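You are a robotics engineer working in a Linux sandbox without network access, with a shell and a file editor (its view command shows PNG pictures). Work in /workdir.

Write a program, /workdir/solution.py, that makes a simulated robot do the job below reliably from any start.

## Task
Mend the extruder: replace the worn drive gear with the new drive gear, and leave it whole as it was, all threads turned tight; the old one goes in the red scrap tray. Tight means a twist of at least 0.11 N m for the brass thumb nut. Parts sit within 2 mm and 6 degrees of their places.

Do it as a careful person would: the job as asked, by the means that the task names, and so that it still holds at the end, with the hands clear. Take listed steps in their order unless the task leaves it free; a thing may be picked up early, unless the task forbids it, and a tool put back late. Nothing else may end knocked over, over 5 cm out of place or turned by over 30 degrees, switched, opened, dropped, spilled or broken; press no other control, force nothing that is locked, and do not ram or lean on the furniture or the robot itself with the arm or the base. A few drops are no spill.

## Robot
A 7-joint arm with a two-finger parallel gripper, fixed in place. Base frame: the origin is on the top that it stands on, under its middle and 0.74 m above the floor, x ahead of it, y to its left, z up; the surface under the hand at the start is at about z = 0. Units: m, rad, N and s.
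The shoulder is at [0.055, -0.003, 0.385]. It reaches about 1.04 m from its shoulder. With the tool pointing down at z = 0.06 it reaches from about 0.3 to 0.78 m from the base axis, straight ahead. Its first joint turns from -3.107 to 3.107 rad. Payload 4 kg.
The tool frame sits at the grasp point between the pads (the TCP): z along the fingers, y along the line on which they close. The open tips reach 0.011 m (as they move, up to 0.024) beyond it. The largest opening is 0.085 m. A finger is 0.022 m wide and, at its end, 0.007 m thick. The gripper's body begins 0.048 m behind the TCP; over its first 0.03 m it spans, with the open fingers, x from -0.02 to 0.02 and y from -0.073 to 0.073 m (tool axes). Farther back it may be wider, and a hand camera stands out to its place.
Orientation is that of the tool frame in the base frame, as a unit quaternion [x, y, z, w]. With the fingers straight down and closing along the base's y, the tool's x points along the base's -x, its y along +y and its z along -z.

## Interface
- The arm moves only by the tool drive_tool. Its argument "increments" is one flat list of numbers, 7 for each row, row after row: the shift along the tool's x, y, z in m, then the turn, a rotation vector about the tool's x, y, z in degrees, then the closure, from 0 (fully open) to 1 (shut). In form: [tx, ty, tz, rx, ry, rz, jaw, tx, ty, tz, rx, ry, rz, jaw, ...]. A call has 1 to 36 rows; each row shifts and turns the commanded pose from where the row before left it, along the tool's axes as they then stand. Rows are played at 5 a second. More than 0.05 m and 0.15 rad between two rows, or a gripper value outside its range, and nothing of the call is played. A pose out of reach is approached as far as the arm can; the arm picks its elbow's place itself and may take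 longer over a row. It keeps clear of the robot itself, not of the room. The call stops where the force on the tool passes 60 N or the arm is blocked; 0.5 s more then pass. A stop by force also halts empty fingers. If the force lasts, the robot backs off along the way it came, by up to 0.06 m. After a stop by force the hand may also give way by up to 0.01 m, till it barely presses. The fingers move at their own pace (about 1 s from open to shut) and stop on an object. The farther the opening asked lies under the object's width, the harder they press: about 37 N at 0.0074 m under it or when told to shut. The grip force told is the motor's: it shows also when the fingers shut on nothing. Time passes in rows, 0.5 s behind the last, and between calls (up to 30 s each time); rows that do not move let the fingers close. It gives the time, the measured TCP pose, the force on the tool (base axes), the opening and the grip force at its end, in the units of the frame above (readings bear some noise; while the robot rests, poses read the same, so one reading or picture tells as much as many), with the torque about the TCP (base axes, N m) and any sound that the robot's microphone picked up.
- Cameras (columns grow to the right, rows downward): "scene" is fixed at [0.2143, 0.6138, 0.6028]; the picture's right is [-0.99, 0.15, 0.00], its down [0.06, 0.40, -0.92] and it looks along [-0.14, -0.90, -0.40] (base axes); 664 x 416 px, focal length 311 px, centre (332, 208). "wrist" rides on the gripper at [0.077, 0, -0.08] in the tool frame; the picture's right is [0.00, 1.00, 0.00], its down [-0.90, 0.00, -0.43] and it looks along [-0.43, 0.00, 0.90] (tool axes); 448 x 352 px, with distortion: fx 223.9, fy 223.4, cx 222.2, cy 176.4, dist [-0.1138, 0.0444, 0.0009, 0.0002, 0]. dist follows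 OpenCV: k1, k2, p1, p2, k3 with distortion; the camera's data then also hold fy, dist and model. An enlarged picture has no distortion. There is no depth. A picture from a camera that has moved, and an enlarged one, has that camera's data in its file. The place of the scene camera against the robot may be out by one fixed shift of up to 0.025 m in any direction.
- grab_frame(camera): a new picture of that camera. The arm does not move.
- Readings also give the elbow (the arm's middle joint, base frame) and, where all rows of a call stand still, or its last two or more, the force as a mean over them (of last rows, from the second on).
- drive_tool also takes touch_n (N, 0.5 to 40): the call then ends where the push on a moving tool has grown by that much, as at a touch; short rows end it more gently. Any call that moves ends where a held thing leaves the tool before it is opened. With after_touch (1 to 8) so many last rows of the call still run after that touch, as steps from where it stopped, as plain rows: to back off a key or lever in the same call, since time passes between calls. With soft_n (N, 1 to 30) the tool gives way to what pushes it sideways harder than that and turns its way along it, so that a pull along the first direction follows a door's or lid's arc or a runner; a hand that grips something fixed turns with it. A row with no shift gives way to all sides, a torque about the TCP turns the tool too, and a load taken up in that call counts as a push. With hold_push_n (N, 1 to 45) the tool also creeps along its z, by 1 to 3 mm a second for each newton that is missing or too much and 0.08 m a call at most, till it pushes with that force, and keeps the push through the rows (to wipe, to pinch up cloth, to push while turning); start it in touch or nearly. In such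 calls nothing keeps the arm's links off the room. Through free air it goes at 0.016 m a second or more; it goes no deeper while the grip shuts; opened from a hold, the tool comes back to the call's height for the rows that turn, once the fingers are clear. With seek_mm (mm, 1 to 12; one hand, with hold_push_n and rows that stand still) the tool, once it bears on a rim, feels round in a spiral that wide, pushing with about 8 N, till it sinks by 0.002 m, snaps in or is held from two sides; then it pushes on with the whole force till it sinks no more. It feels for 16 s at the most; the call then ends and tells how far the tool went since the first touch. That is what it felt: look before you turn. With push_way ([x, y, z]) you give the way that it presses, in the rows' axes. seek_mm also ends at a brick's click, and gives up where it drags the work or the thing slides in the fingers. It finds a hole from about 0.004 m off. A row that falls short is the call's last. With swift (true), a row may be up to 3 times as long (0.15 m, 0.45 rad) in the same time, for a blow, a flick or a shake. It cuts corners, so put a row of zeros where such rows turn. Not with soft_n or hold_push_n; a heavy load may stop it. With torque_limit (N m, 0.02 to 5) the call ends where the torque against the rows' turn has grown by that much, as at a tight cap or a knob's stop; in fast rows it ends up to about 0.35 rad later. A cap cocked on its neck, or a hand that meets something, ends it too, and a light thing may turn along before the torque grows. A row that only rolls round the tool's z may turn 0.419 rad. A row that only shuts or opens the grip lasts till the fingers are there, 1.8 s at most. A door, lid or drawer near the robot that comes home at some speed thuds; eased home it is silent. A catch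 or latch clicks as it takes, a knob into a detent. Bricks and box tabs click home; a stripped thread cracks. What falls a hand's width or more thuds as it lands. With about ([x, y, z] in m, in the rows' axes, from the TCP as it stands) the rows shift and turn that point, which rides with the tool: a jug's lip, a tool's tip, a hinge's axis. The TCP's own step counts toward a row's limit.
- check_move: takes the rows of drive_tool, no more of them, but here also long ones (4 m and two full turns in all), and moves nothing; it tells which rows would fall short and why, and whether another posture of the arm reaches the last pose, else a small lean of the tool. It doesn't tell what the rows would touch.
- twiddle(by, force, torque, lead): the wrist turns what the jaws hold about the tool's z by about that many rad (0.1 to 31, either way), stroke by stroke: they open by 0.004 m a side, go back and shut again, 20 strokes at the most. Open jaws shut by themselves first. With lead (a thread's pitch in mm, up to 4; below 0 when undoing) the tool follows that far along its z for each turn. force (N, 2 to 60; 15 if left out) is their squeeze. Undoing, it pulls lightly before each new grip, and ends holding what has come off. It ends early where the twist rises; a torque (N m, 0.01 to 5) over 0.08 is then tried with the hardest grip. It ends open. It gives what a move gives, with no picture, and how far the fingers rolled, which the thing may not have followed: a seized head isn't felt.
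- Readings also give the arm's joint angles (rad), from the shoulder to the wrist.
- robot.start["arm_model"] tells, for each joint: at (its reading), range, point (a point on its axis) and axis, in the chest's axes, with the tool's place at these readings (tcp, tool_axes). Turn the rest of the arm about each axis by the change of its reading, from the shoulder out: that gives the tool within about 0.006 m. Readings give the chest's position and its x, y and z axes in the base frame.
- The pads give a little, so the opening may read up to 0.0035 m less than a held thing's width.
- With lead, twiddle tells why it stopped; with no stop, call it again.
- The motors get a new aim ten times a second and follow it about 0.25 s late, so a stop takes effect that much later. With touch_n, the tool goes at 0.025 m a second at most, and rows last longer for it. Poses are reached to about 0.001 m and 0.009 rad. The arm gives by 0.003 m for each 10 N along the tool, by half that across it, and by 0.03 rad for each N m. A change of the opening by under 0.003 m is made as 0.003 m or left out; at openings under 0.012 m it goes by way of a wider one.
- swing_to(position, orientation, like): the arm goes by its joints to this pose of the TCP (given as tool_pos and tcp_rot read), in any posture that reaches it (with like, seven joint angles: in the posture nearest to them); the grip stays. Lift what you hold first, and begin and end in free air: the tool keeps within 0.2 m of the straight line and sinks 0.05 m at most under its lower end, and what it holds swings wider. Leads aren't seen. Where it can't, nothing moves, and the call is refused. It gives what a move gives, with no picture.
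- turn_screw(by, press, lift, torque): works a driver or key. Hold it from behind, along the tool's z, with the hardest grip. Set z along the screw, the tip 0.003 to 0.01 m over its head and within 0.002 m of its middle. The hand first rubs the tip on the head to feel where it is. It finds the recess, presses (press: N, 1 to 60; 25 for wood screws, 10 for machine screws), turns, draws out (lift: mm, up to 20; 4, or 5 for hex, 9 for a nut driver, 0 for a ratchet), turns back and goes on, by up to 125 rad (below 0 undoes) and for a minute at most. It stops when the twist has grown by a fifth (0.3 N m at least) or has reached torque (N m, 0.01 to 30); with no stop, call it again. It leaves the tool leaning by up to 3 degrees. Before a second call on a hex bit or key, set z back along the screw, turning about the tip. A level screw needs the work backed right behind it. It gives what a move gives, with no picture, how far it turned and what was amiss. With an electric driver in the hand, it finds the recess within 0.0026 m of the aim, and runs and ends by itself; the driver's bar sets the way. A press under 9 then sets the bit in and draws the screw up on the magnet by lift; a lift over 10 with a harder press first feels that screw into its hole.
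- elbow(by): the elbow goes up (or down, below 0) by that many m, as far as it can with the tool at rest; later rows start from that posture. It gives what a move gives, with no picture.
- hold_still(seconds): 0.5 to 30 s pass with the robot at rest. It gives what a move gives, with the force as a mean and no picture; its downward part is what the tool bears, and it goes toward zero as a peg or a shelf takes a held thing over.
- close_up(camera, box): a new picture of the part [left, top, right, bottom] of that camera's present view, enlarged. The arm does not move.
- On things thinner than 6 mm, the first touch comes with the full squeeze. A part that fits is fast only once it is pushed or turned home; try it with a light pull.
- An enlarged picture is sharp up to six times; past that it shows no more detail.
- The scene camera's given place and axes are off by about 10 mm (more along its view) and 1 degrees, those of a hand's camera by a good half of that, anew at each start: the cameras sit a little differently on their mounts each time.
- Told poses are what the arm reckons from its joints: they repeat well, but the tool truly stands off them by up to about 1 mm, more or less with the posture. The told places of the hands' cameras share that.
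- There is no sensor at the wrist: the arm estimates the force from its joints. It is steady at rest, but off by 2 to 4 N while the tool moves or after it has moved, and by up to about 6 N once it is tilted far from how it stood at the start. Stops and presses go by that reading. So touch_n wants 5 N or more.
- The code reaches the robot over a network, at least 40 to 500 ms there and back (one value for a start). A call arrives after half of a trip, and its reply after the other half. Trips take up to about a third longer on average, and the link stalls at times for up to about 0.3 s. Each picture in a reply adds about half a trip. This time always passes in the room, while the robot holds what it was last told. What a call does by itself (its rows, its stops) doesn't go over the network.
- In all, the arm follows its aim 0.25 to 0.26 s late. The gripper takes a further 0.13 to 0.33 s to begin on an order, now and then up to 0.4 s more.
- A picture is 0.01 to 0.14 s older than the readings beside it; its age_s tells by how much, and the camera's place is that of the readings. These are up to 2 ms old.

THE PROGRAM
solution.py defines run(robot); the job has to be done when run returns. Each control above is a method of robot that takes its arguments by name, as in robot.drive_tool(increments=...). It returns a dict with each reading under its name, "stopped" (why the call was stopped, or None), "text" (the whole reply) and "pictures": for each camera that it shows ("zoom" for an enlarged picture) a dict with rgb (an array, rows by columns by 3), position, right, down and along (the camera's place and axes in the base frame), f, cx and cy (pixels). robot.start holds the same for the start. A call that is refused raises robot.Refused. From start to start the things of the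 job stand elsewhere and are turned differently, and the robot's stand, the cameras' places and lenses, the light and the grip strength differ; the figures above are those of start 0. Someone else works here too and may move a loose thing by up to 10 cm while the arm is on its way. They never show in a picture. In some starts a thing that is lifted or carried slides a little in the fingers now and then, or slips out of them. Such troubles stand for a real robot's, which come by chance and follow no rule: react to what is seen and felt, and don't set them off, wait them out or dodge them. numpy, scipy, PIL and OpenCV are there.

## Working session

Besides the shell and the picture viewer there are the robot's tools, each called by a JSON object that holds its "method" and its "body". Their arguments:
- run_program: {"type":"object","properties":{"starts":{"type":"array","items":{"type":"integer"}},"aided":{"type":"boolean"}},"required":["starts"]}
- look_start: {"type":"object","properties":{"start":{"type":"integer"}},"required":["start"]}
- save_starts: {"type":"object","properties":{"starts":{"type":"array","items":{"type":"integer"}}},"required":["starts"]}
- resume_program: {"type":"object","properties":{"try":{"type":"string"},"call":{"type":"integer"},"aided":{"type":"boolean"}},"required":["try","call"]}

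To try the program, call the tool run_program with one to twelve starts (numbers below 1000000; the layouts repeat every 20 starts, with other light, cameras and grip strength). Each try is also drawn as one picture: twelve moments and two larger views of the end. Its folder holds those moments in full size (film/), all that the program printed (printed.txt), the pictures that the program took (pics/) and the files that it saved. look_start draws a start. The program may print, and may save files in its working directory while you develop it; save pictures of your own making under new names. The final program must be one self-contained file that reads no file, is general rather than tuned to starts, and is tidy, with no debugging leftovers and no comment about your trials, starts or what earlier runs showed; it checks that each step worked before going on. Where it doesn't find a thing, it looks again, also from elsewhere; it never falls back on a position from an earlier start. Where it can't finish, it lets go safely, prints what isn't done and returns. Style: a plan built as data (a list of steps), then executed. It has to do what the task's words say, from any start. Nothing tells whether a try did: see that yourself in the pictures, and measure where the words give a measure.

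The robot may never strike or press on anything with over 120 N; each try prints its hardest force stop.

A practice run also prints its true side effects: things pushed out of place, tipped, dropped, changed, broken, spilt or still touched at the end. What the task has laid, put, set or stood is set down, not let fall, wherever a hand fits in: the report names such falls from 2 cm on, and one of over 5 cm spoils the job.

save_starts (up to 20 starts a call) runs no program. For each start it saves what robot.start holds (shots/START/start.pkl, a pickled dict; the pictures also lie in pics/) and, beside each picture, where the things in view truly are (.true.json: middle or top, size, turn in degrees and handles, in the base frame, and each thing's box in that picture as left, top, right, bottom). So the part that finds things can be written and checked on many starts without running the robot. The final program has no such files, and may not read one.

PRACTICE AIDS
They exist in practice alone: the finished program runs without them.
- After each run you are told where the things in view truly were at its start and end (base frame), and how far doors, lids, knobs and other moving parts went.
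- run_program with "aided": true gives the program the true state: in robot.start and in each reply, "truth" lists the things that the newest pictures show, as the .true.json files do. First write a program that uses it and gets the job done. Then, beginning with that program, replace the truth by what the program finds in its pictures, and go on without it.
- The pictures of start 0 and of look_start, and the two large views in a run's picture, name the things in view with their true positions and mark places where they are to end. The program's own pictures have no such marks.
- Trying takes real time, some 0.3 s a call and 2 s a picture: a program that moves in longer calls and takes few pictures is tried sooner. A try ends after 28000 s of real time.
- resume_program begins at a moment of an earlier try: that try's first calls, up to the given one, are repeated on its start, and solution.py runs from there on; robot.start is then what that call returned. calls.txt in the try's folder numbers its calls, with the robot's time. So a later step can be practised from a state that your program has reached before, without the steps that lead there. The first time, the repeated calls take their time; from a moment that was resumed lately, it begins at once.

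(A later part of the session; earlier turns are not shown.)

```bash
cd /workdir && ls && cat build.sh && wc -l src/*.py && cat src/a_head.py
```

```text
build.sh
dev
final.py
mont.py
overview.py
pics
runs
shots
solution.py
src
start0
#!/bin/sh
cd /workdir
cat src/*.py > final.py
if [ "$1" = final ]; then cp final.py solution.py; else cat final.py dev/harness.py $1 > solution.py; fi
python3 -c "import ast;ast.parse(open('solution.py').read())" && wc -l final.py
  153 src/a_head.py
  130 src/b_view.py
   65 src/c_bench.py
  135 src/d_arm.py
  658 src/e_job.py
 1141 total
"""Mend the extruder: swap its worn drive gear for the new one and close it up again."""
from dataclasses import dataclass

import cv2
import numpy as np
from scipy.optimize import least_squares, minimize
from scipy.spatial.transform import Rotation

MM = 0.001
UP = np.array([0.0, 0.0, 1.0])
TRAY_SIZE = np.array([0.09, 0.07, 0.02])


class Unfinished(Exception):
    """A step cannot be done."""


class Slipped(Exception):
    """The held part has left the fingers."""


def rotation(vector):
    return Rotation.from_rotvec(vector).as_matrix()


def about_z(yaw):
    return rotation(yaw * UP)


def wrap(angle, period=2 * np.pi):
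    return (angle + period / 2) % period - period / 2


def at_height(point, z):
    return np.array([point[0], point[1], z])


def apart(a, b):
    return float(np.hypot(a[0] - b[0], a[1] - b[1]))


def heading(axes):
    return float(np.arctan2(axes[1, 0], axes[0, 0]))


# ---------------------------------------------------------------- the parts
# An outline lists edge samples of a part's top face: rows of point and tangent, in mm from
# the middle of that face.

def circle(radius, count, x=0.0, y=0.0, z=0.0):
    angle = np.linspace(0, 2 * np.pi, count, endpoint=False)
    cos, sin, zero = np.cos(angle), np.sin(angle), np.zeros(count)
    return np.c_[x + radius * cos, y + radius * sin, z + zero, -sin, cos, zero]


def line(start, end, count):
    start, way = np.array([*start, 0.0]), np.array([end[0] - start[0], end[1] - start[1], 0.0])
    share = (np.arange(count)[:, None] + 0.5) / count
    return np.c_[start + share * way, np.tile(way / np.linalg.norm(way), (count, 1))]


def repeated(outline, count):
    turns = [about_z(2 * np.pi * k / count).T for k in range(count)]
    return np.vstack([np.c_[outline[:, :3] @ turn, outline[:, 3:] @ turn] for turn in turns])


def teeth(root, tip, count, crest, gap):
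    """A toothed rim; crest and gap are the shares of a pitch that lie flat at tip and root."""
    shares = [-crest / 2, crest / 2, (1 - gap) / 2, (1 + gap) / 2, 1 - crest / 2]
    corners = [(radius * np.cos(2 * np.pi * share / count), radius * np.sin(2 * np.pi * share / count))
               for radius, share in zip([tip, tip, root, root, tip], shares)]
    return repeated(np.vstack([line(a, b, 1) for a, b in zip(corners, corners[1:])]), count)


def fan_outline():
    quarter = [line((20, -16), (20, 16), 10), circle(2.25, 10, 15.5, 15.5),
               line((10, 1.1), (17, 1.1), 2), line((10, -1.1), (17, -1.1), 2)]
    return np.vstack([repeated(np.vstack(quarter), 4), circle(8.0, 60), circle(17.6, 28)])


def sink_outline():
    half = [circle(2.25, 12, 15.5, 15.5, -8.5)]
    for k in range(11):
        x = (k - 5) * 3.87
        first, last = (-12 if k < 2 else -20), (12 if k > 8 else 20)
        half += [line((x + 0.65, first), (x + 0.65, last), 10 if k in (0, 10) else 4),
                 line((x - 0.6, last), (x + 0.6, last), 3)]
    return repeated(np.vstack(half), 2)


def cover_outline():
    """The fan with both nuts on it."""
    fan = fan_outline()
    hidden = np.linalg.norm(np.abs(fan[:, :2]) - 15.5, axis=1) < 11
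    nut = np.vstack([circle(radius, 20, 15.5, 15.5, 9) for radius in (2.25, 3.75)])
    return np.vstack([fan[~(hidden & (fan[:, 0] * fan[:, 1] > 0))], repeated(nut, 2)])


def roller_outline(radius, ribs, ends):
    """A ribbed cylinder that lies along x: ribs is the span of its ribs, ends lists the x and radius of its rims."""
    rows = [[x, radius * np.sin(angle), radius * (np.cos(angle) - 1), 1, 0, 0]
            for angle in np.radians([-85, -60, -45, -30, -15, 0, 15, 30, 45, 60, 85])
            for x in np.linspace(ribs[0] + 0.8, ribs[1] - 0.8, 5)]
    rows += [[x, rim * np.sin(angle), rim * np.cos(angle) - radius, 0, np.cos(angle), -np.sin(angle)]
             for angle in np.radians(np.linspace(-75, 75, 24)) for x, rim in ends]
    return np.array(rows)


def square_outline():
    return repeated(line((20, -17), (20, 17), 14), 4)


@dataclass(frozen=True, eq=False)
class Shape:
    """A part as it stands or lies in one way."""
    outline: np.ndarray
    period: float  # the turn after which the outline repeats
    grain: float  # the size of its finest detail
    width: float  # along y, between the fingers
    height: float = 0.0
    grip_z: float = 0.0  # the TCP's height over the underside in a grip
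    gap: float = 0.0  # how much wider than the part the fingers open
    round: bool = False
    length: float = None  # along x, for a cylinder that lies on its side
    tips: int = 0  # the quarter turns that it is away from upright

    @property
    def radius(self):
        return self.width * (0.5 if self.round else 0.71)


NUT = Shape(np.vstack([circle(2.25, 40), circle(3.25, 16), circle(3.75, 16), teeth(8.0, 8.85, 20, 0.2, 0.42)]),
            2 * np.pi / 20, 0.25 * MM, 18 * MM, 9 * MM, 26.5 * MM, 7 * MM, round=True)
GEAR = Shape(np.vstack([circle(2.68, 60), teeth(6.27, 6.98, 26, 0.25, 0.3)]),
             2 * np.pi / 26, 0.2 * MM, 13.6 * MM, 14 * MM, 30 * MM, 4.6 * MM, round=True)
FAN = Shape(fan_outline(), np.pi / 2, 0.5 * MM, 40 * MM, 10 * MM, 25 * MM, 12 * MM)
SINK = Shape(sink_outline(), np.pi, 0.4 * MM, 40 * MM, 11 * MM, 24.5 * MM, 12 * MM)
COVER = Shape(cover_outline(), np.pi, 0.5 * MM, 40 * MM)
HUB = Shape(circle(8.0, 48), 0.0, 0.7 * MM, 16 * MM)

NUT_ON_EDGE = Shape(roller_outline(8.8, (-4.5, 4.5), [(-4.5, 8.5), (4.5, 8.5)]),
                    np.pi, 0.35 * MM, 18 * MM, 18 * MM, 27 * MM, 8 * MM, length=9 * MM, tips=1)
GEAR_ON_SIDE = Shape(roller_outline(6.8, (-2.5, 7), [(-7, 6.0), (-2.6, 6.5), (7, 6.6)]),
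                     2 * np.pi, 0.3 * MM, 13.6 * MM, 13.6 * MM, 26 * MM, 8 * MM, length=14 * MM, tips=1)
GEAR_INVERTED = Shape(np.vstack([circle(2.88, 50), circle(6.33, 70)]),
                      0.0, 0.25 * MM, 13.6 * MM, 14 * MM, 26 * MM, 7 * MM, round=True, tips=2)
FAN_INVERTED = Shape(np.vstack([square_outline(), repeated(circle(2.25, 10, 15.5, 15.5), 4), circle(18.6, 28)]),
                     np.pi / 2, 0.5 * MM, 40 * MM, 10 * MM, 25 * MM, 12 * MM, tips=2)
SINK_INVERTED = Shape(np.vstack([square_outline(), repeated(circle(2.25, 16, 15.5, 15.5), 2)]),
                      np.pi, 0.5 * MM, 40 * MM, 11 * MM, 25 * MM, 12 * MM, tips=2)
FALLEN = {NUT: [NUT_ON_EDGE], GEAR: [GEAR_ON_SIDE, GEAR_INVERTED], FAN: [FAN_INVERTED], SINK: [SINK_INVERTED]}
```

```bash
cd /workdir && cat src/b_view.py src/c_bench.py
```

```text
# ---------------------------------------------------------------- seeing

@dataclass
class Pose:
    """The middle of a part's top face, its axes, and how well its outline matched there."""
    position: np.ndarray
    axes: np.ndarray
    score: float = 0.0


def peaks(values, size):
    """Flat indices of the local maxima of a map, the highest first."""
    values = values.astype(np.float32)
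    tops = np.flatnonzero(values >= cv2.dilate(values, np.ones((size, size), np.uint8)))
    return tops[np.argsort(-values.ravel()[tops])]


def table_grid(middle, half, step, z=0.0):
    steps = np.arange(-half, half + 1e-9, step)
    return np.stack(np.meshgrid(middle[0] + steps, middle[1] + steps, z), -1)[:, :, 0]


class View:
    """A picture of the hand's camera; mount is that camera's true shift and turn off its told place."""

    def __init__(self, picture, mount):
        self.picture = picture
        self.rgb = np.asarray(picture["rgb"])
        self.fields = {}
        self.set_mount(mount)

    def set_mount(self, mount):
        left, _, right = np.linalg.svd(np.array([self.picture[key] for key in ("right", "down", "along")]).T)
        self.axes = left @ right @ rotation(mount[3:])
        self.eye = np.array(self.picture["position"]) + left @ right @ mount[:3]

    def pixels(self, points):
        local = (np.asarray(points) - self.eye) @ self.axes
        depth = np.maximum(local[..., 2], 1e-3)
        x, y = local[..., 0] / depth, local[..., 1] / depth
        data = self.picture
        if data.get("dist") is not None:
            k1, k2, p1, p2, k3 = data["dist"]
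            r2 = np.minimum(x * x + y * y, 2.5)
            scale = 1 + r2 * (k1 + r2 * (k2 + r2 * k3))
            x, y = (x * scale + 2 * p1 * x * y + p2 * (r2 + 2 * x * x),
                    y * scale + 2 * p2 * x * y + p1 * (r2 + 2 * y * y))
        return np.stack([data["cx"] + data["f"] * x, data["cy"] + data.get("fy", data["f"]) * y], -1)

    def scale(self, point):
        """Pixels to a metre at that point."""
        return self.picture["f"] / max((point - self.eye) @ self.axes[:, 2], 1e-3)

    def along_sight(self, point, z):
        """Where the line of sight through the point has the height z."""
        return self.eye + (point - self.eye) * (z - self.eye[2]) / (point[2] - self.eye[2])

    def sample(self, image, points):
        return cv2.remap(image, self.pixels(points).astype(np.float32), None, cv2.INTER_LINEAR)

    def balanced(self):
        """The picture in units of the bench's colour, taken to be that of its bright pixels."""
        image = cv2.GaussianBlur(self.rgb.astype(np.float32), (0, 0), 0.7)
        light = image.min(2)
        return image / (np.median(image[light >= np.percentile(light, 70)], axis=0) + 1)

    def edges(self, blur):
        """Edge direction (as a doubled angle) times edge strength relative to the surroundings."""
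        blur = round(max(blur, 0.8), 1)
        if blur not in self.fields:
            image = cv2.GaussianBlur(np.sqrt(self.rgb.astype(np.float32) + 8), (0, 0), blur)
            dx, dy = cv2.Sobel(image, cv2.CV_32F, 1, 0), cv2.Sobel(image, cv2.CV_32F, 0, 1)
            energy = (dx * dx + dy * dy).sum(2)
            around = cv2.GaussianBlur(energy, (0, 0), 2.5 * blur)
            norm = np.sqrt(energy * (around + 6 * np.percentile(around, 20) + 0.02)) + 1e-6
            self.fields[blur] = np.dstack([(dx * dx - dy * dy).sum(2) / norm, 2 * (dx * dy).sum(2) / norm])
        return self.fields[blur]

    def match(self, outline, pose, shifts, blur):
        """How well the outline lies on the picture's edges, for each shift of the pose."""
        points = pose.position + outline[:, :3] @ pose.axes.T * MM
        tangent = self.pixels(points + outline[:, 3:] @ pose.axes.T * 1e-4) - self.pixels(points)
        doubled = 2 * np.arctan2(tangent[:, 1], tangent[:, 0])
        wanted = -np.c_[np.cos(doubled), np.sin(doubled)].astype(np.float32).ravel() / len(outline)
        field = self.edges(blur * self.scale(pose.position))
        return np.concatenate([self.sample(field, batch[:, None] + points).reshape(len(batch), -1) @ wanted
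                               for batch in np.array_split(shifts, len(shifts) // 4000 + 1)])

    def search(self, shape, guess, reach, spread=np.pi):
        """The best level pose within reach of the guess, turned from it by spread at most."""
        steps = np.arange(-reach, reach + 1e-9, 1.4 * shape.grain)
        shifts = np.stack(np.meshgrid(steps, steps, 0.0), -1).reshape(-1, 3)
        spread = min(spread, shape.period / 2)
        turns = int(np.ceil(spread * shape.width / (2.4 * shape.grain)))
        found = []
        for turn in spread * np.arange(-turns, turns + 1, 2) / max(turns, 1):
            axes = about_z(turn) @ guess.axes
            scores = self.match(shape.outline, Pose(guess.position, axes), shifts, shape.grain)
            found += [Pose(guess.position + shifts[k], axes, scores[k])
                      for k in peaks(scores.reshape(len(steps), -1), 5)[:3]]
        best = sorted(found, key=lambda pose: -pose.score)[:5]
        return max((self.refine(shape, pose, lift=True) for pose in best), key=lambda pose: pose.score)

    def refine(self, shape, guess, lift=False, hinge=None):
        """The best pose next to the guess; its height may change with lift, its lean about a hinge."""
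        sight = (guess.position - self.eye) / abs(guess.position[2] - self.eye[2])
        radius = shape.width / 2
        moves = [[1, 0, 0, 0, 0, 0], [0, 1, 0, 0, 0, 0], [0, 0, 0, *guess.axes[:, 2] / radius]]
        if lift:
            moves.append([*sight * 0.06 / radius, 0, 0, 0])
        if hinge is not None:
            moves.append([0, 0, 0, *hinge / radius])
        moves = np.array(moves) * shape.grain

        def moved(amounts):
            change = amounts @ moves
            return Pose(guess.position + change[:3], rotation(change[3:]) @ guess.axes)

        amounts, still = np.zeros(len(moves)), np.zeros((1, 3))
        for blur in (shape.grain, 0.45 * shape.grain):
            result = minimize(lambda x: -self.match(shape.outline, moved(x), still, blur)[0], amounts,
                              method="Nelder-Mead",
                              options={"initial_simplex": np.vstack([amounts, amounts + 0.7 * np.eye(len(moves))]),
                                       "xatol": 0.02, "fatol": 1e-3})
            amounts = result.x
        pose = moved(amounts)
        pose.score = float(-result.fun)
        return pose


class Bench:
    """The bench top around a point, as one wide picture shows it."""
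    STEP = 2 * MM

    def __init__(self, view, middle, half=0.3):
        self.view, self.middle, self.half = view, middle, half
        self.grid = table_grid(middle, half, self.STEP)
        self.points = self.grid.reshape(-1, 3)
        self.colours = view.balanced()
        light = self.colours.mean(2)
        detail = np.abs(self.colours - cv2.GaussianBlur(self.colours, (0, 0), 2.5)).max(2) / (light + 0.1)
        bare = (light > 0.5) & (np.ptp(self.colours, axis=2) < 0.3 * light) & (detail < 0.055)
        bare = (view.sample(bare.astype(np.float32), self.grid) > 0.5).astype(np.uint8)
        count, patches = cv2.connectedComponents(cv2.erode(bare, np.ones((3, 3), np.uint8)))
        near = np.linalg.norm(self.grid[..., :2] - middle[:2], axis=2) < 0.15
        largest = 1 + np.bincount(patches[near], minlength=count + 1)[1:].argmax()
        self.bare = cv2.dilate((patches == largest).astype(np.uint8), np.ones((3, 3), np.uint8)) > 0

    def room(self, points, without=None, radius=0.0):
        """The distance from each point to the nearest thing, leaving out one thing of that radius."""
        bare = cv2.medianBlur(self.bare.astype(np.uint8), 3)
        if without is not None:
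            for z in (0.0, without[2] / 2, without[2]):
                smear = self.view.along_sight(at_height(without, z), 0.0)
                bare[np.linalg.norm(self.grid - smear, axis=2) < radius] = 1
        room = cv2.distanceTransform(np.pad(bare, 1), cv2.DIST_L2, 5)[1:-1, 1:-1] * self.STEP
        cells = np.rint((np.asarray(points)[..., :2] - self.grid[0, 0, :2]) / self.STEP).astype(int)
        cells = np.clip(cells, 0, len(room) - 1)
        return room[cells[..., 1], cells[..., 0]]

    def blobs(self, values, size, least, alone=1.0):
        """Places where the values stand out over about that size, and by how much; the plainest first."""
        blur = 0.33 * size / self.STEP
        values = values.astype(np.float32)
        standing = cv2.GaussianBlur(values, (0, 0), blur) - alone * cv2.GaussianBlur(values, (0, 0), 2.5 * blur)
        return [(self.points[k], float(standing.flat[k])) for k in peaks(standing, 2 * int(1.5 * blur) + 1)
                if standing.flat[k] > least]

    def things(self, shape):
        """Places where something of the shape's size lies, at the height of its top."""
        solid = cv2.morphologyEx((~self.bare).astype(np.uint8), cv2.MORPH_CLOSE, np.ones((3, 3), np.uint8))
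        return [(at_height(self.view.along_sight(point, shape.height / 2), shape.height), plain)
                for point, plain in self.blobs(solid, 1.2 * shape.width + 6 * MM, 0.05, alone=1.7)]

    def teal_things(self):
        red, green, blue = self.colours.transpose(2, 0, 1)
        teal = np.minimum(green, blue) - red - 0.4 * np.abs(green - blue) > 0.2 * (green + 0.08)
        return [point for point, _ in self.blobs(self.view.sample(teal.astype(np.float32), self.grid), 0.075, 0.06)]

    def tray(self):
        """The rim of the red tray, with its long side as x, or None."""
        red, green, blue = self.colours.transpose(2, 0, 1)
        is_red = (red > 0.22) & (red > 1.5 * np.maximum(green, blue)) & (green - blue < 0.2 * (red - blue))
        grid = table_grid(self.middle, self.half, self.STEP, TRAY_SIZE[2])
        mask = (self.view.sample(is_red.astype(np.float32), grid) > 0.5).astype(np.uint8)
        mask = cv2.morphologyEx(mask, cv2.MORPH_CLOSE, np.ones((3, 3), np.uint8))
        for contour in cv2.findContours(mask, cv2.RETR_EXTERNAL, cv2.CHAIN_APPROX_SIMPLE)[0]:
            middle, sides, angle = cv2.minAreaRect(contour)
            excess = np.sort(sides)[::-1] * self.STEP - TRAY_SIZE[:2]
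            if np.all((excess > -0.012) & (excess < 0.025)):
                yaw = np.radians(angle + (90 if sides[0] < sides[1] else 0))
                return Pose(grid[0, 0] + np.array([*middle, 0]) * self.STEP, about_z(yaw))
        return None
```

```bash
cd /workdir && cat src/d_arm.py
```

```text
# ---------------------------------------------------------------- moving

WIDEST = 85 * MM
SHOULDER = np.array([0.055, 0.0, 0.0])
NO_MOVE = np.zeros(3)


def pointing_down(yaw):
    """The tool's axes with the fingers down and the camera on the side yaw."""
    return about_z(yaw) @ np.diag([1.0, -1.0, -1.0])


def azimuth(point):
    return float(np.arctan2(point[1] - SHOULDER[1], point[0] - SHOULDER[0]))


class Arm:
    """Moves in the base frame, keeps track of the commanded pose and watches what is held."""

    def __init__(self, robot):
        self.robot = robot
        self.opening = WIDEST
        self.held_width = None
        self.read(robot.start)
        self.aim, self.aim_axes = self.position, self.axes
        self.mount = np.zeros(6)
        camera = View(robot.start["pictures"]["wrist"], self.mount)
        self.lens = camera.picture
        self.camera_at, self.camera_axes = self.axes.T @ (camera.eye - self.position), self.axes.T @ camera.axes

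    def read(self, reply):
        self.position = np.array(reply["tool_pos"])
        self.axes = Rotation.from_quat(reply["tcp_rot"]).as_matrix()
        self.width = reply["gripper_width"]
        self.twist = reply["torque"][2]
        self.wrist = reply["joint angles"][6]
        self.stopped = reply["stopped"]

    def play(self, steps, **options):
        """Plays steps of (shift, turn, opening) and tells whether all of them ran."""
        for first in range(0, len(steps), 36):
            start, rows = self.aim, []
            for shift, turn, self.opening in steps[first:first + 36]:
                rows += [*self.aim_axes.T @ shift, *np.degrees(self.aim_axes.T @ turn), 1 - self.opening / WIDEST]
                self.aim, self.aim_axes = self.aim + shift, rotation(turn) @ self.aim_axes
            self.read(self.robot.drive_tool(increments=[float(value) for value in rows], **options))
            if self.stopped and "row's line" in self.stopped:
                way = (self.aim - start) / np.linalg.norm(self.aim - start)
                self.aim = start + way * (way @ (self.position - start))
            elif self.stopped or "hold_push_n" in options:
                self.aim, self.aim_axes = self.position, self.axes
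            if self.held_width and self.opening == 0:
                self.check_hold()
            if self.stopped:
                return False
        return True

    def check_hold(self):
        if self.stopped and "row's line" not in self.stopped:
            stopped = self.stopped
            self.read(self.robot.drive_tool(increments=[0, 0, 0, 0, 0, 0, 1] * 4))
            self.stopped = stopped
        if self.width < self.held_width - 6 * MM:
            self.held_width = None
            raise Slipped

    def move(self, position, axes=None, opening=None, step=0.04, rest=0, **options):
        """Goes straight to a pose, in rows no longer than step and none so short as to be lost."""
        opening = self.opening if opening is None else opening
        shift = position - self.aim
        turn = NO_MOVE if axes is None else Rotation.from_matrix(axes @ self.aim_axes.T).as_rotvec()
        length, angle = np.linalg.norm(shift), np.linalg.norm(turn)
        count = max(int(np.ceil(max(length / step, angle / 0.14))), 1)
        shifts, turns = min(count, int(length / (0.15 * MM))), min(count, int(angle / 0.003))
        steps = [(shift / shifts if k < shifts else NO_MOVE, turn / turns if k < turns else NO_MOVE, opening)
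                 for k in range(count + rest)]
        return self.play(steps, **options)

    def go(self, position, axes=None, **options):
        """A move through free air, which has to arrive."""
        if not self.move(position, axes, **options):
            raise Unfinished(f"the arm was stopped ({self.stopped})")

    def lower(self, z, step=2 * MM):
        """Sinks to the height z, or until something is touched; tells whether it was."""
        return not self.move(at_height(self.aim, z), step=step, touch_n=6)

    def rest(self, rows=2):
        self.play([(NO_MOVE, NO_MOVE, self.opening)] * rows)

    def set_opening(self, opening):
        if opening > 0:
            self.held_width = None
        self.play([(NO_MOVE, NO_MOVE, opening)] * 2)

    def grip(self, width):
        """Shuts the fingers and tells whether they hold something of that width."""
        self.set_opening(0.0)
        self.held_width = self.width if abs(self.width - width) < 2.5 * MM else None
        return self.held_width is not None

    def take_posture(self, position, yaw):
        """Goes to a pose the way round that the wrist allows, then sets the elbow straight up."""
        axes, side = pointing_down(yaw), azimuth(position)
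        wrist = float(wrap(yaw - side))
        turn = wrist - self.wrist + side - azimuth(self.aim)
        if abs(turn) > 2.0:
            self.go(self.aim, about_z(turn / 2) @ self.aim_axes)
        self.go(position, axes)
        try:
            self.read(self.robot.swing_to(position=position.tolist(),
                                          orientation=Rotation.from_matrix(axes).as_quat().tolist(),
                                          like=[side, 0.5, 0.0, 1.6, 0.0, 1.0, wrist]))
        except self.robot.Refused:
            return
        self.aim, self.aim_axes = (self.position, self.axes) if self.stopped else (position, axes)

    def frame(self):
        return View(self.robot.grab_frame(camera="wrist")["pictures"]["wrist"], self.mount)

    def close_up(self, point, size):
        """An enlarged picture of a patch that wide around the point, or None if that is out of view."""
        axes = self.axes @ self.camera_axes
        view = View({**self.lens, "position": self.position + self.axes @ self.camera_at,
                     "right": axes[:, 0], "down": axes[:, 1], "along": axes[:, 2]}, self.mount)
        full = np.array(view.rgb.shape[1::-1], float)
        middle = view.pixels(point)
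        if np.any(middle < 0.03 * full) or np.any(middle > 0.97 * full):
            return None
        half = full / 2 * np.clip(size * view.scale(point) / full[1], 1 / 6, 1)
        middle = np.clip(middle, half, full - half)
        reply = self.robot.close_up(camera="wrist", box=[int(edge) for edge in (*middle - half, *middle + half)])
        return View(reply["pictures"]["zoom"], self.mount)
```

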